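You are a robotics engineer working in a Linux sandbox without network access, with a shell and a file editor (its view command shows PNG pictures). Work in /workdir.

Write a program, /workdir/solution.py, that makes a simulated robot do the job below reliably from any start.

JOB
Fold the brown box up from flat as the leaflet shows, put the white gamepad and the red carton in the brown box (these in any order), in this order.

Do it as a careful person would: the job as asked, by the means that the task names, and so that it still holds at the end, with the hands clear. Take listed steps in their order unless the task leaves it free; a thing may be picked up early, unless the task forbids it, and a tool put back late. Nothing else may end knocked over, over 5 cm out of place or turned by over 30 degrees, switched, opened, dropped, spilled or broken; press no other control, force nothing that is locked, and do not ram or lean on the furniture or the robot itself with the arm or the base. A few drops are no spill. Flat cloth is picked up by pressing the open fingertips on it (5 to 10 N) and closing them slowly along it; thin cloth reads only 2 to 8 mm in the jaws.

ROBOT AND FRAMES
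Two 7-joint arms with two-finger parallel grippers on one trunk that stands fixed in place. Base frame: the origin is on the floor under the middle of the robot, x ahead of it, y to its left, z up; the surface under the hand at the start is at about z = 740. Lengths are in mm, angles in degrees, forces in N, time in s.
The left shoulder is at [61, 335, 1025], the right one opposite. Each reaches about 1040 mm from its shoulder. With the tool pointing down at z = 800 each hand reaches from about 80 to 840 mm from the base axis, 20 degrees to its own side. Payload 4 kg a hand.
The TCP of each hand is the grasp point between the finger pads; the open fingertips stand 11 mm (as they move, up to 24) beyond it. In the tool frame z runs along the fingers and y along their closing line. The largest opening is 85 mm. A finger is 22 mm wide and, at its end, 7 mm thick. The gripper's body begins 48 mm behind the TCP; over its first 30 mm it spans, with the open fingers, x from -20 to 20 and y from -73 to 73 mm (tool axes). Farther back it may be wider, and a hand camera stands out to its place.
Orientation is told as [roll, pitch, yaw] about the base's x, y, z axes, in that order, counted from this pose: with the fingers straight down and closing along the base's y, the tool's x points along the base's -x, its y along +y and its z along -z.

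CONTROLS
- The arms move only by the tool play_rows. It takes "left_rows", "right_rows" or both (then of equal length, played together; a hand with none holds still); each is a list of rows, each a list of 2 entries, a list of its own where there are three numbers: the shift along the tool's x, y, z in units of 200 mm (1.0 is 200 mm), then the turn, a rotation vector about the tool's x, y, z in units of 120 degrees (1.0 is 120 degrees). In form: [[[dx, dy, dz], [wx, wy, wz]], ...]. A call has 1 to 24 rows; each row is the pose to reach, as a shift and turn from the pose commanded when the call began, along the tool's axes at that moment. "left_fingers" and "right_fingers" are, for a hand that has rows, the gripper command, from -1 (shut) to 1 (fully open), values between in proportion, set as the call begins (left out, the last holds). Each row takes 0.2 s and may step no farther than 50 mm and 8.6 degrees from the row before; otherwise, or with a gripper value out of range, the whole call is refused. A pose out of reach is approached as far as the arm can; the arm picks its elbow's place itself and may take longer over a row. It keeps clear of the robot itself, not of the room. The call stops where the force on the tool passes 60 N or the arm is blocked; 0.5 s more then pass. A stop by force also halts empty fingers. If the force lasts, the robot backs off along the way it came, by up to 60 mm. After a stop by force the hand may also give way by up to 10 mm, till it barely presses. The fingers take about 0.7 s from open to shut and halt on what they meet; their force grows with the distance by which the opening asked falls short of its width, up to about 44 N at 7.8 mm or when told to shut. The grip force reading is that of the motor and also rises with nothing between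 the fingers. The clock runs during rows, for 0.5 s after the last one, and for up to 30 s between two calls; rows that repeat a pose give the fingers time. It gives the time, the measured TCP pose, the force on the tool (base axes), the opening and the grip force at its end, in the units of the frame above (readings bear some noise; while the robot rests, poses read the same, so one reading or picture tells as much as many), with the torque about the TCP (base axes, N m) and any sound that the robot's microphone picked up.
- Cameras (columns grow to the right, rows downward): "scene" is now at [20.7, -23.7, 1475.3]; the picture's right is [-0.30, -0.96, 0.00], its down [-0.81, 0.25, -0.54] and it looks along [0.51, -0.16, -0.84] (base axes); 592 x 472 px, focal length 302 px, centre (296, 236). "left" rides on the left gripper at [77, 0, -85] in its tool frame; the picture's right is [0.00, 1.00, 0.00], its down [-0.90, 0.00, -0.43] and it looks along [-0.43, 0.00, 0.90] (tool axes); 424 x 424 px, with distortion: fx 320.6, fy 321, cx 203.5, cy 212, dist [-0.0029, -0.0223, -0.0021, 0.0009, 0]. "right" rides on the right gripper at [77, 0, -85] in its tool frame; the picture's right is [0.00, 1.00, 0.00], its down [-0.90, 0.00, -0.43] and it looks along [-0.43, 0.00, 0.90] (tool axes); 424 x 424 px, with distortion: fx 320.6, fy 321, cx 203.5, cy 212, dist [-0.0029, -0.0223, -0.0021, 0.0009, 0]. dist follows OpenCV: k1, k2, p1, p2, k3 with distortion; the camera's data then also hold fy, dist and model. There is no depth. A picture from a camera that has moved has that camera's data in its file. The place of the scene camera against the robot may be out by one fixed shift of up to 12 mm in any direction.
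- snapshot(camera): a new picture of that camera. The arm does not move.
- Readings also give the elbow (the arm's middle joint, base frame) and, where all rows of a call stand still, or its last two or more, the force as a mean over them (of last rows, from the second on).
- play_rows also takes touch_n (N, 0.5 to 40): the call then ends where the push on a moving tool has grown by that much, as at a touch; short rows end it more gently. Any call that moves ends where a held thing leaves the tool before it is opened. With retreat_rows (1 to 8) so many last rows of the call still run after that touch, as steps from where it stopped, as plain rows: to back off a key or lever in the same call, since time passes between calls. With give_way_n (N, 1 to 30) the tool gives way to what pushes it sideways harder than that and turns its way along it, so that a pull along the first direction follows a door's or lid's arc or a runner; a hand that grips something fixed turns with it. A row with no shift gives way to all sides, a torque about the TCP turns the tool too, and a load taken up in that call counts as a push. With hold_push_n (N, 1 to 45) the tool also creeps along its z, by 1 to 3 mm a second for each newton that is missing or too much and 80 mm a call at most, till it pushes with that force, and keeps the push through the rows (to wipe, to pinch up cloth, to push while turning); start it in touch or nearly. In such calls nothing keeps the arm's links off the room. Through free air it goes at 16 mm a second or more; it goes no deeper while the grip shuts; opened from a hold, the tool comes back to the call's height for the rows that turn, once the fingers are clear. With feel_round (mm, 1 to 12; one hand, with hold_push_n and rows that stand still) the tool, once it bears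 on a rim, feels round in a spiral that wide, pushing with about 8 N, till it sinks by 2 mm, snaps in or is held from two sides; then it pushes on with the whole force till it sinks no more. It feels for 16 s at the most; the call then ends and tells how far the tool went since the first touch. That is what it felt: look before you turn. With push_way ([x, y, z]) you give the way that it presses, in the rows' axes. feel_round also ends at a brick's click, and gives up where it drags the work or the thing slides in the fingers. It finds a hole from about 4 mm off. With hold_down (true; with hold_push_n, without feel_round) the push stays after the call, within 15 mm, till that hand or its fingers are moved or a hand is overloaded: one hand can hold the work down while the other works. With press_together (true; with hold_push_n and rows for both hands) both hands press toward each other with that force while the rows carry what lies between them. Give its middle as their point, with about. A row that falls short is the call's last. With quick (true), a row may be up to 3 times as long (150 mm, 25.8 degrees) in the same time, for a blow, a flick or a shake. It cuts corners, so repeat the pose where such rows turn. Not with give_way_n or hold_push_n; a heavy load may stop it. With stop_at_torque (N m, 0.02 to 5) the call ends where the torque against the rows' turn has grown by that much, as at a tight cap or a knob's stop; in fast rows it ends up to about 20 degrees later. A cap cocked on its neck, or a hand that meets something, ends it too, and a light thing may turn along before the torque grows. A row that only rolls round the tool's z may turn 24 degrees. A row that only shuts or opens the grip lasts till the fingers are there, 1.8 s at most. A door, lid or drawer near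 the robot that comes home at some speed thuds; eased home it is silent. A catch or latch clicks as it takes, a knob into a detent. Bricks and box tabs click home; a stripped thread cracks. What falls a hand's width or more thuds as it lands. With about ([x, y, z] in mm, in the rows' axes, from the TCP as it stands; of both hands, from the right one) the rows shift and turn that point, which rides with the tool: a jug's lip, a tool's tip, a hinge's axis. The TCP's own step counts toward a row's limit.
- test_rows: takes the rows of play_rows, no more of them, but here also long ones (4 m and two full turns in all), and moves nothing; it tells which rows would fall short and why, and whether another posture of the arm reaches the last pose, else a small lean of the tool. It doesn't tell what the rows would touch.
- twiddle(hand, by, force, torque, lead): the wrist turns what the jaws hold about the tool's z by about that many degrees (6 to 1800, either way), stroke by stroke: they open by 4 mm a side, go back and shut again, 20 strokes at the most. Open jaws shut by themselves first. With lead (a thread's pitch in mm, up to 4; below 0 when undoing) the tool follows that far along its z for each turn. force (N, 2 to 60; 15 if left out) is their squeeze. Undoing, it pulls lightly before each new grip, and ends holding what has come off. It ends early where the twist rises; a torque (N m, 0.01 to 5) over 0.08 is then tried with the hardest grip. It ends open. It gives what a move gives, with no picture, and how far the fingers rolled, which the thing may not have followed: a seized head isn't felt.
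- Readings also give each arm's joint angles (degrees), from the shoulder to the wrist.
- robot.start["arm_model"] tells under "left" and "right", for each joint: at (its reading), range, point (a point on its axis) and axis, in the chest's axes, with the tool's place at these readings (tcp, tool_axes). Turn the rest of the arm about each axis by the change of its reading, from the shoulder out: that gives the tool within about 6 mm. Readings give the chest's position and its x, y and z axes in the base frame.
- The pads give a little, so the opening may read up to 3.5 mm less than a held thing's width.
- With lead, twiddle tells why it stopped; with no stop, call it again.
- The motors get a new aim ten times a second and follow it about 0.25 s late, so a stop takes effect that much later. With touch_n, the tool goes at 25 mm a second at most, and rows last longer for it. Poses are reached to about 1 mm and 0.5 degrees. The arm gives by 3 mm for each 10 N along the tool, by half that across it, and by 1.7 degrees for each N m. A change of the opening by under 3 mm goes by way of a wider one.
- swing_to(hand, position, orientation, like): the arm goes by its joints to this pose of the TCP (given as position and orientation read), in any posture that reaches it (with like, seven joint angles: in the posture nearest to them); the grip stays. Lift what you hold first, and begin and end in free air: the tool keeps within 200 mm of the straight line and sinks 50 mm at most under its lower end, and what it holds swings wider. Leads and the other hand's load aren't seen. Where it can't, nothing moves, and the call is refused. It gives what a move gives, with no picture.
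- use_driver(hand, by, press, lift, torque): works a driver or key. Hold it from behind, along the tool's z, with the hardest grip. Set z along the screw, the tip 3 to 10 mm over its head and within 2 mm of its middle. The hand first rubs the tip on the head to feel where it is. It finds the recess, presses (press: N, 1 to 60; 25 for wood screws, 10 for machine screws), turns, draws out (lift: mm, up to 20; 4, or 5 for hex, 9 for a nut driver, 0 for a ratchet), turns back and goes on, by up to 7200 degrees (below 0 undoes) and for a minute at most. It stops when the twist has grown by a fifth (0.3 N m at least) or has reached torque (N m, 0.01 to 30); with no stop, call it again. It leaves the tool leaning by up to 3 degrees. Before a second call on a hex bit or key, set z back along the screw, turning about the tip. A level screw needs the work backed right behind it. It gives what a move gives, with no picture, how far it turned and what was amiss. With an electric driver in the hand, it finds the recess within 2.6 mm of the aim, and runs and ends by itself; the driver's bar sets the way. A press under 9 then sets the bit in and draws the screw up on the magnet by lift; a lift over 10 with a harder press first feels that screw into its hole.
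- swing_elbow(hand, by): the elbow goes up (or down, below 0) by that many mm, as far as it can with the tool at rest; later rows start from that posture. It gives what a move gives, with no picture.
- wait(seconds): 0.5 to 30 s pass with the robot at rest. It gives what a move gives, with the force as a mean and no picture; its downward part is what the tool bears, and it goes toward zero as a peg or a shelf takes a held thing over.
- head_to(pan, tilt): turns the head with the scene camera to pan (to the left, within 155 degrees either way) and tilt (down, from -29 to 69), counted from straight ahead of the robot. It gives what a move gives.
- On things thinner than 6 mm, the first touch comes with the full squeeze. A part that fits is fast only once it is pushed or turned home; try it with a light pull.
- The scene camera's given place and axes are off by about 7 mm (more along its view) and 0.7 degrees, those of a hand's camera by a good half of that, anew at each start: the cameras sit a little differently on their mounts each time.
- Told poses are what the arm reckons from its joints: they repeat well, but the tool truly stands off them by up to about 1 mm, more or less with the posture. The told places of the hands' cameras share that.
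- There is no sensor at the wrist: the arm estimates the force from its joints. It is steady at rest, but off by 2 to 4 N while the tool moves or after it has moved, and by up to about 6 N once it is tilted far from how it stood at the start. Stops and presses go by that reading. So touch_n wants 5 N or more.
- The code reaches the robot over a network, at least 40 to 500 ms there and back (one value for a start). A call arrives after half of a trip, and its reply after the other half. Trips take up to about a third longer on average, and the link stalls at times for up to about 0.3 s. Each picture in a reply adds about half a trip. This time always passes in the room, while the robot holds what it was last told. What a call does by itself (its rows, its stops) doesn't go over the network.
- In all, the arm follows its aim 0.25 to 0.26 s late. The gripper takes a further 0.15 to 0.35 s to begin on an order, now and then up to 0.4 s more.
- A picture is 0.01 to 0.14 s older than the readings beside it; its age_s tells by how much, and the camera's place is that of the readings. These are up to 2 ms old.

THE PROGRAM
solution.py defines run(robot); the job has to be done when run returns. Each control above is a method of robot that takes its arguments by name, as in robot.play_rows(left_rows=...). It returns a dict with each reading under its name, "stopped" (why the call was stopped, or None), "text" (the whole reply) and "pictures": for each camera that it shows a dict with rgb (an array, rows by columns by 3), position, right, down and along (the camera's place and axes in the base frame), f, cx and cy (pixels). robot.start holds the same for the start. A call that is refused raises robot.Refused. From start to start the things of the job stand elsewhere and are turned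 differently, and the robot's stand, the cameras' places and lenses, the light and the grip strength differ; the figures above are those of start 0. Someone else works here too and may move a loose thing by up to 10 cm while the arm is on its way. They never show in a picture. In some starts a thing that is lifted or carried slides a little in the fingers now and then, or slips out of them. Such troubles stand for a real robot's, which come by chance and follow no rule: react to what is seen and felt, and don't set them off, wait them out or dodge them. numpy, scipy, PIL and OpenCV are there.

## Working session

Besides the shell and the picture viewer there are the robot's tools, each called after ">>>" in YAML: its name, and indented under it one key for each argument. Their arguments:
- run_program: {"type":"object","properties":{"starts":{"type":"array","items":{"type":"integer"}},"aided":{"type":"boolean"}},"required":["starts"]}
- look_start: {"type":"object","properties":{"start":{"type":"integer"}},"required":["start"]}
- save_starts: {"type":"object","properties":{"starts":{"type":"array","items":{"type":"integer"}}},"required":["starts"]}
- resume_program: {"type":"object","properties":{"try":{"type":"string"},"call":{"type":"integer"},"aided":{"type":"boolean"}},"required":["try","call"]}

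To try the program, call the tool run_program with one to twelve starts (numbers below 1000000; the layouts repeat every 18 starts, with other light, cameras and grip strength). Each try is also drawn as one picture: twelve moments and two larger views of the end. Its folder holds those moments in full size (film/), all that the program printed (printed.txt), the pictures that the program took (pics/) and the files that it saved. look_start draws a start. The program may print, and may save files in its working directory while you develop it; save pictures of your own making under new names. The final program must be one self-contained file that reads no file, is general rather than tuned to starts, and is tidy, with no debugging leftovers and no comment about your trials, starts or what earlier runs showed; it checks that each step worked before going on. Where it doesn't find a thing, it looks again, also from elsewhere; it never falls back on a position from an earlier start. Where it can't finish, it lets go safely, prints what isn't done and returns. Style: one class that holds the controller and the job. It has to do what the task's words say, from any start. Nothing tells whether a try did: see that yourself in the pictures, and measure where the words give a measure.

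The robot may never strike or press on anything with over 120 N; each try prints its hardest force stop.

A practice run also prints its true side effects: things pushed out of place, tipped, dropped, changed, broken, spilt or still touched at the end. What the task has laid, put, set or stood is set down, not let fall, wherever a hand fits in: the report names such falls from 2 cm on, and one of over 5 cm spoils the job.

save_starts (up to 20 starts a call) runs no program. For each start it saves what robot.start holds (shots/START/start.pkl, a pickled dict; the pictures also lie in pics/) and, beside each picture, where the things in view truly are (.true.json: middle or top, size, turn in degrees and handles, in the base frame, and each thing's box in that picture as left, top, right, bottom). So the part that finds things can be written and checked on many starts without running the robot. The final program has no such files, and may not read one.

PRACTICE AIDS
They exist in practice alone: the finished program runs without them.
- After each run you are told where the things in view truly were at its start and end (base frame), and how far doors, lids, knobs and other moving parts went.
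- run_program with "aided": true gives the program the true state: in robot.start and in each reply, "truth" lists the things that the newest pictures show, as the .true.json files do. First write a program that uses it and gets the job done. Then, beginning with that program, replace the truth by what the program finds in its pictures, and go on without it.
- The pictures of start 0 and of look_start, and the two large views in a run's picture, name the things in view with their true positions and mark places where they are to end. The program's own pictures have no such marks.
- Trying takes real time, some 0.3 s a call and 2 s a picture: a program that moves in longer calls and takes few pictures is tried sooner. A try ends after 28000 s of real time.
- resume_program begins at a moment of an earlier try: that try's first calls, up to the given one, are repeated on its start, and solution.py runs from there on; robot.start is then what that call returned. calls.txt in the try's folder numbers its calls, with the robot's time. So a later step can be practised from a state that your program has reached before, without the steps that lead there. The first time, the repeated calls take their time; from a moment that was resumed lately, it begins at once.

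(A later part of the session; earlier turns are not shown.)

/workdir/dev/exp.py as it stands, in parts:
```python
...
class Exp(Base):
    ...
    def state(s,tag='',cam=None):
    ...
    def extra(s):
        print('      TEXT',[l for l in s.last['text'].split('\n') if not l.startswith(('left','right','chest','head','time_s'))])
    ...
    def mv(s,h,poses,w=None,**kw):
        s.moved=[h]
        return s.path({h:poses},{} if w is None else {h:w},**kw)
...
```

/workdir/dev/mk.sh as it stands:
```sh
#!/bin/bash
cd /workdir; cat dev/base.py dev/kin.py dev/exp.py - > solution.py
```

>>> resume_program:
  try: "014_start2"
  call: 109
  aided: true

```text
start 2: the program ran to its end; ended at 250 s after 26 calls; force stops 0; side effects: return box is still touched; picture: runs/015_start2/film.png
truly, at the start (base frame, mm): brown box middle [434.0, -15.0, 741.0], turned -87.0 degrees; white gamepad middle [491.0, -409.0, 752.0], turned -12.0 degrees; brown box inside top [438.0, -14.0, 743.0], turned -87.0 degrees; red carton middle [642.0, -335.0, 755.0], turned -66.0 degrees; brown box right inner wall middle [445.0, -224.0, 741.0], turned to 0.0 degrees (shut 90.0, open 0.0); brown box back wall middle [532.0, -10.0, 741.0], turned to 0.0 degrees (shut 90.0, open 0.0); brown box left outer wall middle [427.0, 125.0, 741.0], turned to 0.0 degrees (shut 90.0, open 0.0); brown box left back ear middle [524.0, 125.0, 741.0], turned to 0.0 degrees (shut 90.0, open 0.0); brown box right wall top middle [443.0, -189.0, 741.0], turned to 0.0 degrees (shut 90.0, open 0.0); brown box left wall top middle [425.0, 160.0, 741.0], turned to 0.0 degrees (shut 90.0, open 0.0); brown box front wall middle [336.0, -20.0, 741.0], turned to 0.0 degrees (shut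 90.0, open 0.0); brown box left front ear middle [331.0, 115.0, 741.0], turned to 0.0 degrees (shut 90.0, open 0.0); brown box left inner wall middle [424.0, 194.0, 741.0], turned to 0.0 degrees (shut 90.0, open 0.0); brown box right outer wall middle [441.0, -154.0, 741.0], turned to 0.0 degrees (shut 90.0, open 0.0); brown box right front ear middle [344.0, -154.0, 741.0], turned to 0.0 degrees (shut 90.0, open 0.0); brown box right back ear middle [538.0, -144.0, 741.0], turned to 0.0 degrees (shut 90.0, open 0.0)
truly, at the end (base frame, mm): brown box middle [431.0, -17.0, 741.0], turned -87.0 degrees; white gamepad middle [491.0, -409.0, 752.0], turned -12.0 degrees; brown box inside top [435.0, -17.0, 743.0], turned -87.0 degrees; red carton middle [642.0, -335.0, 755.0], turned -66.0 degrees; brown box right inner wall middle [438.0, -137.0, 813.0], turned to 70.9 degrees (shut 90.0, open 0.0); brown box back wall middle [501.0, -13.0, 773.0], turned to 82.8 degrees (shut 90.0, open 0.0); brown box front wall middle [357.0, -22.0, 772.0], turned to 76.3 degrees (shut 90.0, open 0.0); brown box right wall top middle [440.0, -164.0, 795.0], turned to 28.9 degrees (shut 90.0, open 0.0); brown box right front ear middle [393.0, -126.0, 778.0], turned to 88.0 degrees (shut 90.0, open 0.0); brown box right back ear middle [478.0, -120.0, 775.0], turned to 88.8 degrees (shut 90.0, open 0.0); brown box right outer wall middle [439.0, -145.0, 767.0], turned to 52.2 degrees (shut 90.0, open 0.0); brown box left outer wall middle [423.0, 123.0, 742.0], turned to 0.1 degrees (shut 90.0, open 0.0); brown box left front ear middle [349.0, 113.0, 771.0], turned to -0.5 degrees (shut 90.0, open 0.0); brown box left wall top middle [421.0, 157.0, 742.0], turned to -0.0 degrees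 (shut 90.0, open 0.0); brown box left inner wall middle [419.0, 192.0, 742.0], turned to -0.0 degrees (shut 90.0, open 0.0); red tube cap middle [405.0, 291.0, 750.0], turned 90.0 degrees
truly, parts that move: brown box right inner wall turns from 90 (shut) to 0 (open) degrees: 0 at the start, 0 to 124.1 on the way, 70.9 at the end; brown box back wall turns from 90 (shut) to 0 (open) degrees: 0 at the start, 0 to 82.8 on the way, 82.8 at the end; brown box left outer wall turns from 90 (shut) to 0 (open) degrees: 0 at the start, 0 to 0.1 on the way, 0.1 at the end; brown box left back ear turns from 90 (shut) to 0 (open) degrees: 0 at the start, 0 to 0 on the way, 0 at the end; brown box right wall top turns from 90 (shut) to 0 (open) degrees: 0 at the start, -0.4 to 56.7 on the way, 28.9 at the end; brown box left wall top turns from 90 (shut) to 0 (open) degrees: 0 at the start, 0 to 0 on the way, -0 at the end; brown box front wall turns from 90 (shut) to 0 (open) degrees: 0 at the start, 0 to 82.6 on the way, 76.3 at the end; brown box left front ear turns from 90 (shut) to 0 (open) degrees: 0 at the start, -0.6 to 0 on the way, -0.5 at the end
=48 R2=1 R3=1 RearF=95 RearN=94 | box [0. 0. 1.] 0.0 0   r tip[   0.1 -216.9   63.3] err0.2 F[ 0.5 -1.4 -0.7] w38.1
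[60,0] t=217.9 F=82 N=72 R1=63 R2=2 R3=2 RearF=95 RearN=94 | box [0. 0. 1.] 0.0 0   r tip[  -0.4 -187.4   86.6] err0.7 F[-2.2 -2.9 -1.6] w38.1
[80,3] t=219.7 F=82 N=72 R1=81 R2=3 R3=3 RearF=95 RearN=94 | box [0. 0. 1.] 0.0 0   r tip[  -0.2 -149.4   99.3] err0.5 F[-0.9 -0.7 -1.8] w38.1
[90,20] t=222.0 F=82 N=72 R1=92 R2=9 R3=8 RearF=103 RearN=95 | box [0. 0. 1.] 0.0 0   r tip[  -0.9 -119.1   96.9] err0.9 F[-1.  -1.6 -0.8] w37.6
[90,45] t=223.4 F=82 N=72 R1=92 R2=23 R3=13 RearF=109 RearN=98 | box [0. 0. 1.] 0.0 0   r tip[  -0.6 -105.7   88.9] err0.9 F[-0.3 -2.   3.2] w38.1
[90,70] t=224.7 F=82 N=72 R1=93 R2=45 R3=13 RearF=111 RearN=101 | box [0. 0. 1.] 0.0 0   r tip[ -0.6 -95.8  77.2] err1.6 F[-0.3 -2.1  2.8] w38.1
[90,90] t=226.1 F=82 N=72 R1=93 R2=38 R3=42 RearF=112 RearN=100 | box [0. 0. 1.] 0.0 0   r tip[ -0.4 -92.2  66.4] err2.1 F[-0.7 -0.9  5.4] w38.1
[] t=226.1 F=82 N=72 R1=93 R2=38 R3=42 RearF=112 RearN=100 | box [0. 0. 1.] 0.0 0   r tip[ -0.4 -92.2  66.4] err2.1 F[-0.7 -0.9  5.4] w38.1
[z46] t=229.1 F=82 N=73 R1=92 R2=20 R3=87 RearF=101 RearN=94 | box [0. 0. 1.] 0.0 0   r tip[ -0.1 -89.8  57.3] err7.3 F[-3.1 -2.1 15.9] w39.6
[z40] t=231.7 F=82 N=74 R1=91 R2=17 R3=98 RearF=96 RearN=92 | box [ 1.  -0.1  1. ] 0.0 0   r tip[ -0.3 -90.   54.3] err11.9 F[-5.2 -3.9 26.7] w41.7
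[z32] t=234.7 F=82 N=75 R1=91 R2=17 R3=105 RearF=95 RearN=92 | box [ 1.  -0.1  1. ] 0.0 0   r tip[ -0.1 -89.9  50.1] err17.4 F[-7.2 -5.4 35.4] w43.2
[z22] t=237.3 F=82 N=76 R1=90 R2=20 R3=110 RearF=94 RearN=90 | box [ 1.  -0.1  1. ] 0.0 0   r tip[  0.3 -88.4  39.7] err15.9 F[-6.3 -3.3 34.3] w50.8
[w26] t=239.8 F=82 N=78 R1=89 R2=26 R3=111 RearF=92 RearN=89 | box [ 1.  -0.1  1. ] 0.0 0   r tip[  0.5 -90.4  39. ] err16.0 F[-7.   3.7 30.6] w46.8
      TEXT []
[w14] t=242.8 F=82 N=80 R1=90 R2=40 R3=116 RearF=90 RearN=90 | box [ 1.  -0.1  1. ] 0.0 0   r tip[  0.5 -94.2  37.5] err16.3 F[-6.2  7.2 27.2] w37.6
      TEXT []
[w0] t=245.1 F=83 N=82 R1=90 R2=57 R3=123 RearF=90 RearN=90 | box [ 1.  -0.1  1. ] 0.0 0   r tip[   1.3 -104.8   30.1] err8.2 F[ 0.8 -3.2 17.5] w9.2
      TEXT []
[open] t=248.3 F=83 N=83 R1=90 R2=47 R3=114 RearF=90 RearN=90 | box [ 1.  -0.1  1. ] 0.0 0   r tip[   1.  -104.6   31.3] err8.6 F[0.3 1.  1. ] w29.9
[out] t=249.6 F=83 N=76 R1=52 R2=29 R3=71 RearF=89 RearN=88 | box [ 1.  -0.1  1. ] 0.0 0   r tip[  -0.6 -105.2   99.9] err0.7 F[-0.8 -0.8  0.1] w29.6
```

```bash
cd /workdir; tail -n 6 runs/015_start2/calls.txt | tr '\n' ';'; dev/mk.sh <<'E'
def run(robot):
    e=Exp(robot); h='right'
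    for k in range(5):
        p,R=e.cmd[h]
        e.mv(h,[(p+[0,0,-3],R)]); e.state('down'); e.extra()
        if e.last['right_contact_force'][2]>42: break
    e.state('',h)
    e.mv(h,[e.cmd[h]],30); e.state('open')
    p,R=e.cmd[h]
    e.mv(h,[(p+[0,0,100],R)]); e.state('out',h)
    e.last=robot.wait(seconds=10); e.state('10s','scene')
E
```

```text
130 243.2 s snapshot;131 245.1 s play_rows;132 245.6 s snapshot;133 248.3 s play_rows;134 249.6 s play_rows;135 250.1 s snapshot;
```

>>> resume_program:
  try: "015_start2"
  call: 132
  aided: true

```text
start 2: the program ran to its end; ended at 268 s after 10 calls; force stops 0; side effects: return box is still touched; picture: runs/016_start2/film.png
truly, at the start (base frame, mm): brown box middle [434.0, -15.0, 741.0], turned -87.0 degrees; white gamepad middle [491.0, -409.0, 752.0], turned -12.0 degrees; brown box inside top [438.0, -14.0, 743.0], turned -87.0 degrees; red carton middle [642.0, -335.0, 755.0], turned -66.0 degrees; brown box right inner wall middle [445.0, -224.0, 741.0], turned to 0.0 degrees (shut 90.0, open 0.0); brown box back wall middle [532.0, -10.0, 741.0], turned to 0.0 degrees (shut 90.0, open 0.0); brown box left outer wall middle [427.0, 125.0, 741.0], turned to 0.0 degrees (shut 90.0, open 0.0); brown box left back ear middle [524.0, 125.0, 741.0], turned to 0.0 degrees (shut 90.0, open 0.0); brown box right wall top middle [443.0, -189.0, 741.0], turned to 0.0 degrees (shut 90.0, open 0.0); brown box left wall top middle [425.0, 160.0, 741.0], turned to 0.0 degrees (shut 90.0, open 0.0); brown box front wall middle [336.0, -20.0, 741.0], turned to 0.0 degrees (shut 90.0, open 0.0); brown box left front ear middle [331.0, 115.0, 741.0], turned to 0.0 degrees (shut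 90.0, open 0.0); brown box left inner wall middle [424.0, 194.0, 741.0], turned to 0.0 degrees (shut 90.0, open 0.0); brown box right outer wall middle [441.0, -154.0, 741.0], turned to 0.0 degrees (shut 90.0, open 0.0); brown box right front ear middle [344.0, -154.0, 741.0], turned to 0.0 degrees (shut 90.0, open 0.0); brown box right back ear middle [538.0, -144.0, 741.0], turned to 0.0 degrees (shut 90.0, open 0.0)
truly, at the end (base frame, mm): brown box middle [432.0, -17.0, 741.0], turned -87.0 degrees; white gamepad middle [491.0, -409.0, 752.0], turned -12.0 degrees; brown box inside top [436.0, -17.0, 743.0], turned -87.0 degrees; red carton middle [642.0, -335.0, 755.0], turned -66.0 degrees; brown box right inner wall middle [439.0, -136.0, 811.0], turned to 70.9 degrees (shut 90.0, open 0.0); brown box back wall middle [502.0, -13.0, 773.0], turned to 83.0 degrees (shut 90.0, open 0.0); brown box front wall middle [358.0, -22.0, 772.0], turned to 76.3 degrees (shut 90.0, open 0.0); brown box right wall top middle [441.0, -164.0, 795.0], turned to 33.2 degrees (shut 90.0, open 0.0); brown box right front ear middle [393.0, -126.0, 778.0], turned to 87.8 degrees (shut 90.0, open 0.0); brown box right back ear middle [478.0, -120.0, 775.0], turned to 88.7 degrees (shut 90.0, open 0.0); brown box right outer wall middle [439.0, -145.0, 767.0], turned to 52.3 degrees (shut 90.0, open 0.0); brown box left outer wall middle [423.0, 123.0, 742.0], turned to 0.1 degrees (shut 90.0, open 0.0); brown box left front ear middle [350.0, 113.0, 771.0], turned to -0.5 degrees (shut 90.0, open 0.0); brown box left wall top middle [421.0, 157.0, 742.0], turned to -0.0 degrees (shut 90.0, open 0.0); brown box left inner wall middle [419.0, 192.0, 742.0], turned to -0.0 degrees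 (shut 90.0, open 0.0); red tube cap middle [405.0, 291.0, 750.0], turned 90.0 degrees
truly, parts that move: brown box right inner wall turns from 90 (shut) to 0 (open) degrees: 0 at the start, 0 to 124.1 on the way, 70.9 at the end; brown box back wall turns from 90 (shut) to 0 (open) degrees: 0 at the start, 0 to 83 on the way, 83 at the end; brown box left outer wall turns from 90 (shut) to 0 (open) degrees: 0 at the start, 0 to 0.1 on the way, 0.1 at the end; brown box left back ear turns from 90 (shut) to 0 (open) degrees: 0 at the start, 0 to 0 on the way, 0 at the end; brown box right wall top turns from 90 (shut) to 0 (open) degrees: 0 at the start, -0.4 to 60.1 on the way, 33.2 at the end; brown box left wall top turns from 90 (shut) to 0 (open) degrees: 0 at the start, 0 to 0 on the way, -0 at the end; brown box front wall turns from 90 (shut) to 0 (open) degrees: 0 at the start, 0 to 82.9 on the way, 76.3 at the end; brown box left front ear turns from 90 (shut) to 0 (open) degrees: 0 at the start, -0.6 to 0 on the way, -0.5 at the end
[down] t=247.0 F=83 N=82 R1=90 R2=58 R3=121 RearF=90 RearN=90 | box [0. 0. 1.] 0.0 0   r tip[   0.2 -105.    29.5] err2.8 F[-1.7 -4.2 22.2] w9.2
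      TEXT []
[down] t=248.2 F=83 N=83 R1=90 R2=59 R3=121 RearF=90 RearN=90 | box [0. 0. 1.] 0.0 0   r tip[   0.3 -105.    29.4] err5.7 F[-2.5 -5.2 30. ] w9.2
      TEXT []
[down] t=249.3 F=83 N=83 R1=90 R2=60 R3=120 RearF=90 RearN=90 | box [0. 0. 1.] 0.0 0   r tip[   0.3 -104.9   29.3] err8.6 F[-3.  -5.9 35.7] w9.2
      TEXT []
[down] t=250.4 F=83 N=83 R1=90 R2=60 R3=120 RearF=90 RearN=90 | box [0. 0. 1.] 0.0 0   r tip[   0.4 -104.9   29.2] err11.5 F[-5.4 -7.6 42.2] w9.2
      TEXT []
[] t=250.4 F=83 N=83 R1=90 R2=60 R3=120 RearF=90 RearN=90 | box [0. 0. 1.] 0.0 0   r tip[   0.4 -104.9   29.2] err11.5 F[-5.4 -7.6 42.2] w9.2
[open] t=253.5 F=83 N=83 R1=89 R2=50 R3=111 RearF=90 RearN=90 | box [0. 0. 1.] 0.0 0   r tip[  -0.2 -104.8   30.4] err11.9 F[0.2 1.8 0.6] w29.9
[out] t=255.8 F=83 N=76 R1=52 R2=33 R3=71 RearF=89 RearN=88 | box [0. 0. 1.] 0.0 0   r tip[  -1.  -105.4  110. ] err8.6 F[-0.4 -0.7  0.1] w29.9
[10s] t=267.4 F=83 N=76 R1=52 R2=33 R3=71 RearF=89 RearN=88 | box [ 1.  -0.1  1. ] 0.0 0   r tip[  -1.1 -105.3  110. ] err8.6 F[-0.5 -0.2 -1.1] w29.9
```

```bash
cd /workdir; ls; ls runs; cat dev/base.py dev/kin.py dev/exp.py dev/mk.sh
```

```text
dev
pics
runs
shots
solution.py
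start0
summ.py
002_start16
003_start2
004_start2
005_start2
006_start2
007_start2
008_start2
009_start2
010_start2
011_start2
012_start2
013_start2
014_start2
015_start2
016_start2
import math, pickle, os
import numpy as np
import cv2
from scipy.spatial.transform import Rotation as Rot

DOWN = np.diag([-1.0, 1.0, -1.0])
def rpy(o):
    return Rot.from_euler('xyz', o, degrees=True).as_matrix() @ DOWN
def to_rpy(R):
    return Rot.from_matrix(R @ DOWN).as_euler('xyz', degrees=True)
def rot(axis, deg):
    a=np.asarray(axis,float)
    return Rot.from_rotvec(a/np.linalg.norm(a)*math.radians(deg)).as_matrix()
np.set_printoptions(precision=1, suppress=True, linewidth=200)

class Base:
    def __init__(s, robot):
        s.robot=robot; s.last=robot.start; s.cmd={}
        for h in ('left','right'): s.sync(h)
    def meas(s,h):
        return np.array(s.last[h+'_position'],float), rpy(s.last[h+'_orientation'])
    def sync(s,h): s.cmd[h]=s.meas(h)
    def show(s,tag=''):
        r=s.last
        print(tag,'t',r['time_s'],'stopped',r['stopped'])
        for h in ('left','right'):
            print('   ',h,r[h+'_position'],r[h+'_orientation'],'cmd',s.cmd[h][0],'F',r[h+'_contact_force'],'w',r[h+'_grip_width'],r[h+'_grip_force'],'q',r[h+'_joint angles'])
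        for k in r:
            if 'sound' in k or 'heard' in k: print('    ',k,r[k])
    def path(s, paths, fingers={}, step=40., turn=8., **kw):
        """paths: hand -> list of (p,R) waypoints (equal lengths)"""
        hs=list(paths); n=len(paths[hs[0]]); dense={h:[] for h in hs}
        prev={h:s.cmd[h] for h in hs}
        for i in range(n):
            k=1
            for h in hs:
                p,R=paths[h][i]
                k=max(k,math.ceil(np.linalg.norm(p-prev[h][0])/step-1e-6),math.ceil(math.degrees(Rot.from_matrix(prev[h][1].T@R).magnitude())/turn-1e-6))
            for h in hs:
                p,R=paths[h][i]; p=np.asarray(p,float); p0,R0=prev[h]; w=Rot.from_matrix(R0.T@R).as_rotvec()
                for j in range(1,k+1):
                    dense[h].append((p0+(p-p0)*j/k, R0@Rot.from_rotvec(w*j/k).as_matrix()))
                prev[h]=(p,R)
        N=len(dense[hs[0]])
        for a in range(0,N,24):
            args=dict(kw)
            for h in hs:
                p0,R0=s.cmd[h]
                args[h+'_rows']=[[(R0.T@(p-p0)/200).tolist(),(np.degrees(Rot.from_matrix(R0.T@R).as_rotvec())/120).tolist()] for p,R in dense[h][a:a+24]]
                if h in fingers and a==0: args[h+'_fingers']=float(np.clip(fingers[h]/42.5-1,-1,1))
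            s.last=s.robot.play_rows(**args)
            if s.last['stopped']:
                for h in hs: s.sync(h)
                return s.last['stopped']
            for h in hs: s.cmd[h]=dense[h][min(a+24,N)-1]
        return None
    def go(s,h,p,R=None,w=None,**kw):
        if R is None: R=s.cmd[h][1]
        return s.path({h:[(np.array(p,float),R)]},{} if w is None else {h:w},**kw)
    def grip(s,h,w):
        return s.path({h:[s.cmd[h]]},{h:w})
    def snap(s,c):
        r=s.robot.snapshot(camera=c); return r
class Arm:
    def __init__(s,start,h):
        m=start['arm_model'][h]; s.h=h
        s.at=np.array(m['at']); s.range=np.array(m['range']); o=np.array(start['chest position'])
        s.pt=np.array(m['point'])+o; s.ax=np.array(m['axis']); s.ax/=np.linalg.norm(s.ax,axis=1)[:,None]
        s.tcp=np.array(m['tcp'])+o; s.R=Rot.from_matrix(np.array(m['tool_axes']).T).as_matrix()
    def fk(s,q):
        Rs=Rot.from_rotvec(s.ax*np.radians(np.asarray(q)-s.at)[:,None]).as_matrix()
        R=np.eye(3); t=np.zeros(3); P=[];A=[]
        for i in range(7):
            P.append(R@s.pt[i]+t); A.append(R@s.ax[i])
            t=t+R@(s.pt[i]-Rs[i]@s.pt[i]); R=R@Rs[i]
        return R@s.tcp+t, R@s.R, np.array(P), np.array(A)
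    def ik(s,p,R,q0,n=60,pull=None):
        q=np.array(q0,float)
        for it in range(n):
            p1,R1,P,A=s.fk(q)
            e=np.r_[(p-p1)/300,Rot.from_matrix(R@R1.T).as_rotvec()]
            J=np.vstack([np.cross(A,p1-P).T/300,A.T])
            Ji=J.T@np.linalg.inv(J@J.T+1e-4*np.eye(6))
            d=Ji@e
            if pull is not None and it<n-10:
                g=np.zeros(7); g[2]=math.radians(pull-q[2])*0.5
                d+=(np.eye(7)-Ji@J)@g
            elif np.abs(e).max()<1e-4: break
            d*=min(1,0.3/max(np.abs(d).max(),1e-9))
            q=np.clip(q+np.degrees(d),s.range[:,0],s.range[:,1])
        return q,np.linalg.norm(e)*300
def tipz(w): return 11+math.sqrt(57.5**2-(w/2-5.5)**2)-44
class Exp(Base):
    def __init__(s,robot):
        super().__init__(robot); s.T={}; s.w={h:robot.start[h+'_grip_width'] for h in ('left','right')}
        s.z0=740.; s.moved=[]; s.truth()
        s.frame()
    def truth(s,r=None):
        for t in (r or s.last).get('truth',[]): s.T[t['name']]=t
    def frame(s):
        if 'brown box' not in s.T: s.truth(s.snap('scene'))
        b=s.T['brown box']; s.phi=(b['yaw'])%180-90; s.o=np.array([*b['centre'][:2],s.z0]); s.B=rot([0,0,1],s.phi)
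    def W(s,p): return s.o+s.B@np.array(p,float)
    def L(s,p): return s.B.T@(np.array(p,float)-s.o)
    def ori(s,yaw,ly=0,lx=0):
        # ly: wrist leans to +y, lx: wrist leans to +x
        return s.B@rot([0,1,0],lx)@rot([1,0,0],-ly)@rot([0,0,1],yaw)@DOWN
    def pose(s,p,R,pt=(0,0,24.2)):
        return (s.W(p)-R@np.array(pt,float),R)
    def state(s,tag='',cam=None):
        r=s.last
        if cam: r=s.snap(cam)
        s.truth(r); out={}
        for t in r.get('truth',[]):
            if 'now' in t and 'brown' in t['name']:
                l=s.L(t['pivot']); n=t['name']
                k=('F' if l[0]>0 else 'N') if n.endswith(('front wall','back wall')) else (('L' if l[1]>0 else 'R')+('ear'+('F' if l[0]>0 else 'N') if 'ear' in n else '1' if 'outer' in n else '2' if 'top' in n else '3'))
                out[k]=t['now']
        b=s.T['brown box']; r=s.last
        print(f"[{tag}] t={r['time_s']}",' '.join(f'{k}={out[k]:.0f}' for k in sorted(out) if abs(out[k])>0.6),'| box',s.L(b['centre']),(b['yaw']%180-90)-s.phi,b['tilt'],('| STOP '+r['stopped'][27:70]) if r['stopped'] else '', [(k,r[k]) for k in r if 'sound' in k or 'heard' in k or 'micro' in k] or '',*[f"{h[0]} tip{s.L(s.meas(h)[0]+s.meas(h)[1][:,2]*tipz(r[h+'_grip_width']))} err{np.linalg.norm(s.meas(h)[0]-s.cmd[h][0]):.1f} F{s.B.T@np.array(r[h+'_contact_force'])} w{r[h+'_grip_width']}" for h in s.moved])
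    def extra(s):
        print('      TEXT',[l for l in s.last['text'].split('\n') if not l.startswith(('left','right','chest','head','time_s'))])
    def swing(s,h,pose,like=None):
        kw={} if like is None else {'like':[float(x) for x in like]}
        s.last=s.robot.swing_to(hand=h,position=[float(x) for x in pose[0]],orientation=[float(x) for x in to_rpy(pose[1])],**kw); s.cmd[h]=pose
    def mv(s,h,poses,w=None,**kw):
        s.moved=[h]
        return s.path({h:poses},{} if w is None else {h:w},**kw)
    def ready(s):
        for h,sg in (('left',1),('right',-1)):
            a=Arm(s.robot.start,h); p=np.array([450,sg*220,1000.]); R=rpy([0,0,180])
            q,e=a.ik(p,R,[20,20,0,90,0,70,0],pull=0)
            s.swing(h,(p,R),q); print(h,q,e,s.last[h+'_joint angles'],s.last['time_s'])
def C(a): return math.cos(math.radians(a))
def S(a): return math.sin(math.radians(a))
HN={1:'left',-1:'right'}
def unhold(e,h):
    p,R=e.cmd[h]
    if p[2]<740+35:
        e.mv(h,[(p+np.array([0,0,36]),R)]*2); e.sync(h)
def hold(e,sy,x,y,lean=15,n=42,push=(0,0)):
    h=HN[sy]; R=e.ori(180,sy*lean)
    unhold(e,h)
    p=e.L(e.cmd[h][0]+e.cmd[h][1][:,2]*24.2)
    zz=15 if (p[2]<40 and abs(p[1])<90) else 100
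    e.mv(h,[e.pose([p[0],p[1],zz],e.cmd[h][1]),e.pose([x,y,zz],R),e.pose([x,y,10],R)],0)
    way=(R.T@np.array([0,0,-1.])).tolist()
    e.mv(h,[e.cmd[h]]*5,hold_push_n=n/2,hold_down=True,push_way=way); e.sync(h)
    F=np.array(e.last[h+'_contact_force']); d=(F*n/F[2]-e.B@np.array([*push,0]))/1.7; d[2]=0
    p=e.cmd[h][0]
    e.mv(h,[(p+d*k,e.cmd[h][1]) for k in (.4,.7,1,1,1)],hold_push_n=n,hold_down=True,push_way=way); e.sync(h); e.state('hold')
def tip(e,h): return e.L(e.meas(h)[0]+e.meas(h)[1][:,2]*24.2)
def wall(e,sx,sy,top,y=None):
    h=HN[sy]; R=e.ori(180,0); r=52
    if y is None: y=sy*25
    e.mv(h,[e.pose([sx*125,y,90],R),e.pose([sx*125,y,8],R)],0)
    e.mv(h,[e.pose([sx*125,y,-4],R)],touch_n=5,step=3); z=tip(e,h)[2]-1.7; e.state('touch')
    e.mv(h,[e.pose([sx*125,y,7],R),e.pose([sx*144,y,7],R),e.pose([sx*144,y,z],R),e.pose([sx*144,y,z],R)],step=10); e.state('low')
    e.mv(h,[e.pose([sx*132,y,z],R)],touch_n=5,step=2); e.state('edge'); x0=abs(tip(e,h)[0])-61.5
    e.mv(h,[e.pose([sx*(x0+r*C(a)),y,z+r*S(a)],R) for a in (0,0,8,18,28,38,50)]); e.state(f'a50')
    R2=e.ori(180,sy*10,sx*15)
    def at(a,r=42): return e.pose([sx*(66.5+r*C(a)+1.3*S(a)),y,1.3+r*S(a)-1.3*C(a)],R2,(-11*sx,0,24.2))
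    e.mv(h,[e.pose([sx*150,y,45],R),at(7,68),at(15,56),at(30,50),at(50,45)]+[at(a) for a in list(range(70,top,15))+[top]*3],step=15); e.state(f'a{top}',HN[-sy])
    e.mv(h,[at(a) for a in range(top,40,-15)]+[e.pose([sx*110,y,90],R)],step=15); e.state(f'  back',h)
def ear(e,sx,sy,w=14,z=32,cam=-1):
    h=HN[sy]; R=e.ori(-90*sy*cam,sy*15)
    def at(x,y,z,w=85): return e.pose([sx*(x+w/2),sy*y,z],R,(0,0,tipz(w)))   # x: pad face of the inner finger
    pts=[(110,142),(80,147),(60,147),(42,138),(30,120),(26,100),(28,85),(36,72)]
    e.mv(h,[at(*pts[0],90)],85)
    e.mv(h,[at(*p,z) for p in pts],step=20); e.state('swept',h)
    for ww in (50,28,w):
        e.mv(h,[at(68.5-min(ww,32),70,z,ww)]*3,ww); e.state(f'w{ww}',h)
    e.mv(h,[at(40,70,z,60),at(40,70,90,60)],60); e.state('off',h)
def chain(a1,a23,d,off=0):
    """(u,z) of the point d along the inner wall, off towards its outer face"""
    a3=a1+a23
    return (108.3+63*C(a1)+6.7*C(a1+a23/2)+d*C(a3)+off*S(a3), 1.3+63*S(a1)+6.7*S(a1+a23/2)+d*S(a3)-off*C(a3))
def flap(e,sx,sy,pre=5,d=44):
    h=HN[sy]; R=e.ori(180,0); u=178+d; y=sy*u
    e.mv(h,[e.pose([sx*58,y,100],R),e.pose([sx*58,y,8],R)],0)
    e.mv(h,[e.pose([sx*58,y,-4],R)],touch_n=5,step=3); z=tip(e,h)[2]-1.9; e.state('touch')
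    e.mv(h,[e.pose([sx*58,y,7],R),e.pose([sx*78,y,7],R),e.pose([sx*78,y,z],R),e.pose([sx*78,y,z],R)],step=10); e.state('low')
    e.mv(h,[e.pose([sx*64,y,z],R)],touch_n=5,step=2); e.state('edge'); x0=abs(tip(e,h)[0])-pre
    def at(a1,a23):
        uu,zz=chain(a1,a23,d)
        return e.pose([sx*x0,sy*uu,zz-1.3+z-3*min(1,a1/30)],e.ori(180,sy*min(15,a1/4)))
    e.mv(h,[at(a,0) for a in (0,0,5,12,22,34,46,58,70,80,88)]+[at(90,a) for a in (20,45,70)]); e.state('up','scene')
    p,R=e.cmd[h]
    e.mv(h,[at(90,35),at(80,25),at(65,25),at(50,25)]); e.state('back')
    p,R=e.cmd[h]
    e.mv(h,[(p+e.B@[sx*20,0,0],R),(p+e.B@[sx*20,0,40],R)]); e.state('free','scene')
def roll(e,sy,w=36):
    h=HN[sy]
    def inner(u,z,lean,w):
        R=e.ori(180,sy*lean); s=np.sign(R[:,1]@e.B[:,1])*sy   # tool y sign that points outward
        return e.pose([0,sy*u,z],R,(0,-s*(w/2+3.5),tipz(w)))
    def outer(u,z,lean,w):
        R=e.ori(180,sy*lean); s=np.sign(R[:,1]@e.B[:,1])*sy
        return e.pose([0,sy*u,z],R,(0,s*w/2,tipz(w)))
    e.mv(h,[inner(240,135,20,w),inner(240,60,20,w)],w); e.state('behind')
    for a1,a23,d in ((40,0,42),(60,0,40),(80,3,38),(90,20,35),(90,45,33),(90,70,32),(90,90,32)):
        e.mv(h,[inner(*chain(a1,a23,d,3),20,w)],step=10); e.state(f'{a1},{a23}')
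    e.state('',h)
    for z,lean in ((46,12),(40,6),(32,0),(22,0)):
        if e.mv(h,[outer(110,z,lean,w)],step=5,touch_n=30): return e.state('stop',h)
        e.state(f'z{z}',h)
    for ww in (26,14,0):
        e.mv(h,[outer(110,22,0,max(ww,9))]*4,ww); e.state(f'w{ww}',h); e.extra()
    e.mv(h,[e.cmd[h]],30); e.state('open')
    e.mv(h,[outer(120,100,0,30)]); e.state('out','scene')
#!/bin/bash
cd /workdir; cat dev/base.py dev/kin.py dev/exp.py - > solution.py
```

```bash
cd /workdir; tail -n 60 solution.py; cat runs/016_start2/printed.txt | tail -n 40; cat runs/015_start2/printed.txt | tail -n 60
```

```text
    def at(a,r=42): return e.pose([sx*(66.5+r*C(a)+1.3*S(a)),y,1.3+r*S(a)-1.3*C(a)],R2,(-11*sx,0,24.2))
    e.mv(h,[e.pose([sx*150,y,45],R),at(7,68),at(15,56),at(30,50),at(50,45)]+[at(a) for a in list(range(70,top,15))+[top]*3],step=15); e.state(f'a{top}',HN[-sy])
    e.mv(h,[at(a) for a in range(top,40,-15)]+[e.pose([sx*110,y,90],R)],step=15); e.state(f'  back',h)
def ear(e,sx,sy,w=14,z=32,cam=-1):
    h=HN[sy]; R=e.ori(-90*sy*cam,sy*15)
    def at(x,y,z,w=85): return e.pose([sx*(x+w/2),sy*y,z],R,(0,0,tipz(w)))   # x: pad face of the inner finger
    pts=[(110,142),(80,147),(60,147),(42,138),(30,120),(26,100),(28,85),(36,72)]
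    e.mv(h,[at(*pts[0],90)],85)
    e.mv(h,[at(*p,z) for p in pts],step=20); e.state('swept',h)
    for ww in (50,28,w):
        e.mv(h,[at(68.5-min(ww,32),70,z,ww)]*3,ww); e.state(f'w{ww}',h)
    e.mv(h,[at(40,70,z,60),at(40,70,90,60)],60); e.state('off',h)
def chain(a1,a23,d,off=0):
    """(u,z) of the point d along the inner wall, off towards its outer face"""
    a3=a1+a23
    return (108.3+63*C(a1)+6.7*C(a1+a23/2)+d*C(a3)+off*S(a3), 1.3+63*S(a1)+6.7*S(a1+a23/2)+d*S(a3)-off*C(a3))
def flap(e,sx,sy,pre=5,d=44):
    h=HN[sy]; R=e.ori(180,0); u=178+d; y=sy*u
    e.mv(h,[e.pose([sx*58,y,100],R),e.pose([sx*58,y,8],R)],0)
    e.mv(h,[e.pose([sx*58,y,-4],R)],touch_n=5,step=3); z=tip(e,h)[2]-1.9; e.state('touch')
    e.mv(h,[e.pose([sx*58,y,7],R),e.pose([sx*78,y,7],R),e.pose([sx*78,y,z],R),e.pose([sx*78,y,z],R)],step=10); e.state('low')
    e.mv(h,[e.pose([sx*64,y,z],R)],touch_n=5,step=2); e.state('edge'); x0=abs(tip(e,h)[0])-pre
    def at(a1,a23):
        uu,zz=chain(a1,a23,d)
        return e.pose([sx*x0,sy*uu,zz-1.3+z-3*min(1,a1/30)],e.ori(180,sy*min(15,a1/4)))
    e.mv(h,[at(a,0) for a in (0,0,5,12,22,34,46,58,70,80,88)]+[at(90,a) for a in (20,45,70)]); e.state('up','scene')
    p,R=e.cmd[h]
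    e.mv(h,[at(90,35),at(80,25),at(65,25),at(50,25)]); e.state('back')
    p,R=e.cmd[h]
    e.mv(h,[(p+e.B@[sx*20,0,0],R),(p+e.B@[sx*20,0,40],R)]); e.state('free','scene')
def roll(e,sy,w=36):
    h=HN[sy]
    def inner(u,z,lean,w):
        R=e.ori(180,sy*lean); s=np.sign(R[:,1]@e.B[:,1])*sy   # tool y sign that points outward
        return e.pose([0,sy*u,z],R,(0,-s*(w/2+3.5),tipz(w)))
    def outer(u,z,lean,w):
        R=e.ori(180,sy*lean); s=np.sign(R[:,1]@e.B[:,1])*sy
        return e.pose([0,sy*u,z],R,(0,s*w/2,tipz(w)))
    e.mv(h,[inner(240,135,20,w),inner(240,60,20,w)],w); e.state('behind')
    for a1,a23,d in ((40,0,42),(60,0,40),(80,3,38),(90,20,35),(90,45,33),(90,70,32),(90,90,32)):
        e.mv(h,[inner(*chain(a1,a23,d,3),20,w)],step=10); e.state(f'{a1},{a23}')
    e.state('',h)
    for z,lean in ((46,12),(40,6),(32,0),(22,0)):
        if e.mv(h,[outer(110,z,lean,w)],step=5,touch_n=30): return e.state('stop',h)
        e.state(f'z{z}',h)
    for ww in (26,14,0):
        e.mv(h,[outer(110,22,0,max(ww,9))]*4,ww); e.state(f'w{ww}',h); e.extra()
    e.mv(h,[e.cmd[h]],30); e.state('open')
    e.mv(h,[outer(120,100,0,30)]); e.state('out','scene')
def run(robot):
    e=Exp(robot); h='right'
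    for k in range(5):
        p,R=e.cmd[h]
        e.mv(h,[(p+[0,0,-3],R)]); e.state('down'); e.extra()
        if e.last['right_contact_force'][2]>42: break
    e.state('',h)
    e.mv(h,[e.cmd[h]],30); e.state('open')
    p,R=e.cmd[h]
    e.mv(h,[(p+[0,0,100],R)]); e.state('out',h)
    e.last=robot.wait(seconds=10); e.state('10s','scene')
[down] t=247.0 F=83 N=82 R1=90 R2=58 R3=121 RearF=90 RearN=90 | box [0. 0. 1.] 0.0 0   r tip[   0.2 -105.    29.5] err2.8 F[-1.7 -4.2 22.2] w9.2
      TEXT []
[down] t=248.2 F=83 N=83 R1=90 R2=59 R3=121 RearF=90 RearN=90 | box [0. 0. 1.] 0.0 0   r tip[   0.3 -105.    29.4] err5.7 F[-2.5 -5.2 30. ] w9.2
      TEXT []
[down] t=249.3 F=83 N=83 R1=90 R2=60 R3=120 RearF=90 RearN=90 | box [0. 0. 1.] 0.0 0   r tip[   0.3 -104.9   29.3] err8.6 F[-3.  -5.9 35.7] w9.2
      TEXT []
[down] t=250.4 F=83 N=83 R1=90 R2=60 R3=120 RearF=90 RearN=90 | box [0. 0. 1.] 0.0 0   r tip[   0.4 -104.9   29.2] err11.5 F[-5.4 -7.6 42.2] w9.2
      TEXT []
[] t=250.4 F=83 N=83 R1=90 R2=60 R3=120 RearF=90 RearN=90 | box [0. 0. 1.] 0.0 0   r tip[   0.4 -104.9   29.2] err11.5 F[-5.4 -7.6 42.2] w9.2
[open] t=253.5 F=83 N=83 R1=89 R2=50 R3=111 RearF=90 RearN=90 | box [0. 0. 1.] 0.0 0   r tip[  -0.2 -104.8   30.4] err11.9 F[0.2 1.8 0.6] w29.9
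[out] t=255.8 F=83 N=76 R1=52 R2=33 R3=71 RearF=89 RearN=88 | box [0. 0. 1.] 0.0 0   r tip[  -1.  -105.4  110. ] err8.6 F[-0.4 -0.7  0.1] w29.9
[10s] t=267.4 F=83 N=76 R1=52 R2=33 R3=71 RearF=89 RearN=88 | box [ 1.  -0.1  1. ] 0.0 0   r tip[  -1.1 -105.3  110. ] err8.6 F[-0.5 -0.2 -1.1] w29.9
[behind] t=214.1 F=82 N=72 R1=40 RearF=95 RearN=94 | box [0. 0. 1.] 0.0 0   r tip[  -0.8 -261.8   51.4] err1.4 F[-1.5  0.7  0.7] w38.1
[40,0] t=216.1 F=82 N=72 R1=48 R2=1 R3=1 RearF=95 RearN=94 | box [0. 0. 1.] 0.0 0   r tip[   0.1 -216.9   63.3] err0.2 F[ 0.5 -1.4 -0.7] w38.1
[60,0] t=217.9 F=82 N=72 R1=63 R2=2 R3=2 RearF=95 RearN=94 | box [0. 0. 1.] 0.0 0   r tip[  -0.4 -187.4   86.6] err0.7 F[-2.2 -2.9 -1.6] w38.1
[80,3] t=219.7 F=82 N=72 R1=81 R2=3 R3=3 RearF=95 RearN=94 | box [0. 0. 1.] 0.0 0   r tip[  -0.2 -149.4   99.3] err0.5 F[-0.9 -0.7 -1.8] w38.1
[90,20] t=222.0 F=82 N=72 R1=92 R2=9 R3=8 RearF=103 RearN=95 | box [0. 0. 1.] 0.0 0   r tip[  -0.9 -119.1   96.9] err0.9 F[-1.  -1.6 -0.8] w37.6
[90,45] t=223.4 F=82 N=72 R1=92 R2=23 R3=13 RearF=109 RearN=98 | box [0. 0. 1.] 0.0 0   r tip[  -0.6 -105.7   88.9] err0.9 F[-0.3 -2.   3.2] w38.1
[90,70] t=224.7 F=82 N=72 R1=93 R2=45 R3=13 RearF=111 RearN=101 | box [0. 0. 1.] 0.0 0   r tip[ -0.6 -95.8  77.2] err1.6 F[-0.3 -2.1  2.8] w38.1
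[90,90] t=226.1 F=82 N=72 R1=93 R2=38 R3=42 RearF=112 RearN=100 | box [0. 0. 1.] 0.0 0   r tip[ -0.4 -92.2  66.4] err2.1 F[-0.7 -0.9  5.4] w38.1
[] t=226.1 F=82 N=72 R1=93 R2=38 R3=42 RearF=112 RearN=100 | box [0. 0. 1.] 0.0 0   r tip[ -0.4 -92.2  66.4] err2.1 F[-0.7 -0.9  5.4] w38.1
[z46] t=229.1 F=82 N=73 R1=92 R2=20 R3=87 RearF=101 RearN=94 | box [0. 0. 1.] 0.0 0   r tip[ -0.1 -89.8  57.3] err7.3 F[-3.1 -2.1 15.9] w39.6
[z40] t=231.7 F=82 N=74 R1=91 R2=17 R3=98 RearF=96 RearN=92 | box [ 1.  -0.1  1. ] 0.0 0   r tip[ -0.3 -90.   54.3] err11.9 F[-5.2 -3.9 26.7] w41.7
[z32] t=234.7 F=82 N=75 R1=91 R2=17 R3=105 RearF=95 RearN=92 | box [ 1.  -0.1  1. ] 0.0 0   r tip[ -0.1 -89.9  50.1] err17.4 F[-7.2 -5.4 35.4] w43.2
[z22] t=237.3 F=82 N=76 R1=90 R2=20 R3=110 RearF=94 RearN=90 | box [ 1.  -0.1  1. ] 0.0 0   r tip[  0.3 -88.4  39.7] err15.9 F[-6.3 -3.3 34.3] w50.8
[w26] t=239.8 F=82 N=78 R1=89 R2=26 R3=111 RearF=92 RearN=89 | box [ 1.  -0.1  1. ] 0.0 0   r tip[  0.5 -90.4  39. ] err16.0 F[-7.   3.7 30.6] w46.8
      TEXT []
[w14] t=242.8 F=82 N=80 R1=90 R2=40 R3=116 RearF=90 RearN=90 | box [ 1.  -0.1  1. ] 0.0 0   r tip[  0.5 -94.2  37.5] err16.3 F[-6.2  7.2 27.2] w37.6
      TEXT []
[w0] t=245.1 F=83 N=82 R1=90 R2=57 R3=123 RearF=90 RearN=90 | box [ 1.  -0.1  1. ] 0.0 0   r tip[   1.3 -104.8   30.1] err8.2 F[ 0.8 -3.2 17.5] w9.2
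      TEXT []
[open] t=248.3 F=83 N=83 R1=90 R2=47 R3=114 RearF=90 RearN=90 | box [ 1.  -0.1  1. ] 0.0 0   r tip[   1.  -104.6   31.3] err8.6 F[0.3 1.  1. ] w29.9
[out] t=249.6 F=83 N=76 R1=52 R2=29 R3=71 RearF=89 RearN=88 | box [ 1.  -0.1  1. ] 0.0 0   r tip[  -0.6 -105.2   99.9] err0.7 F[-0.8 -0.8  0.1] w29.6
```

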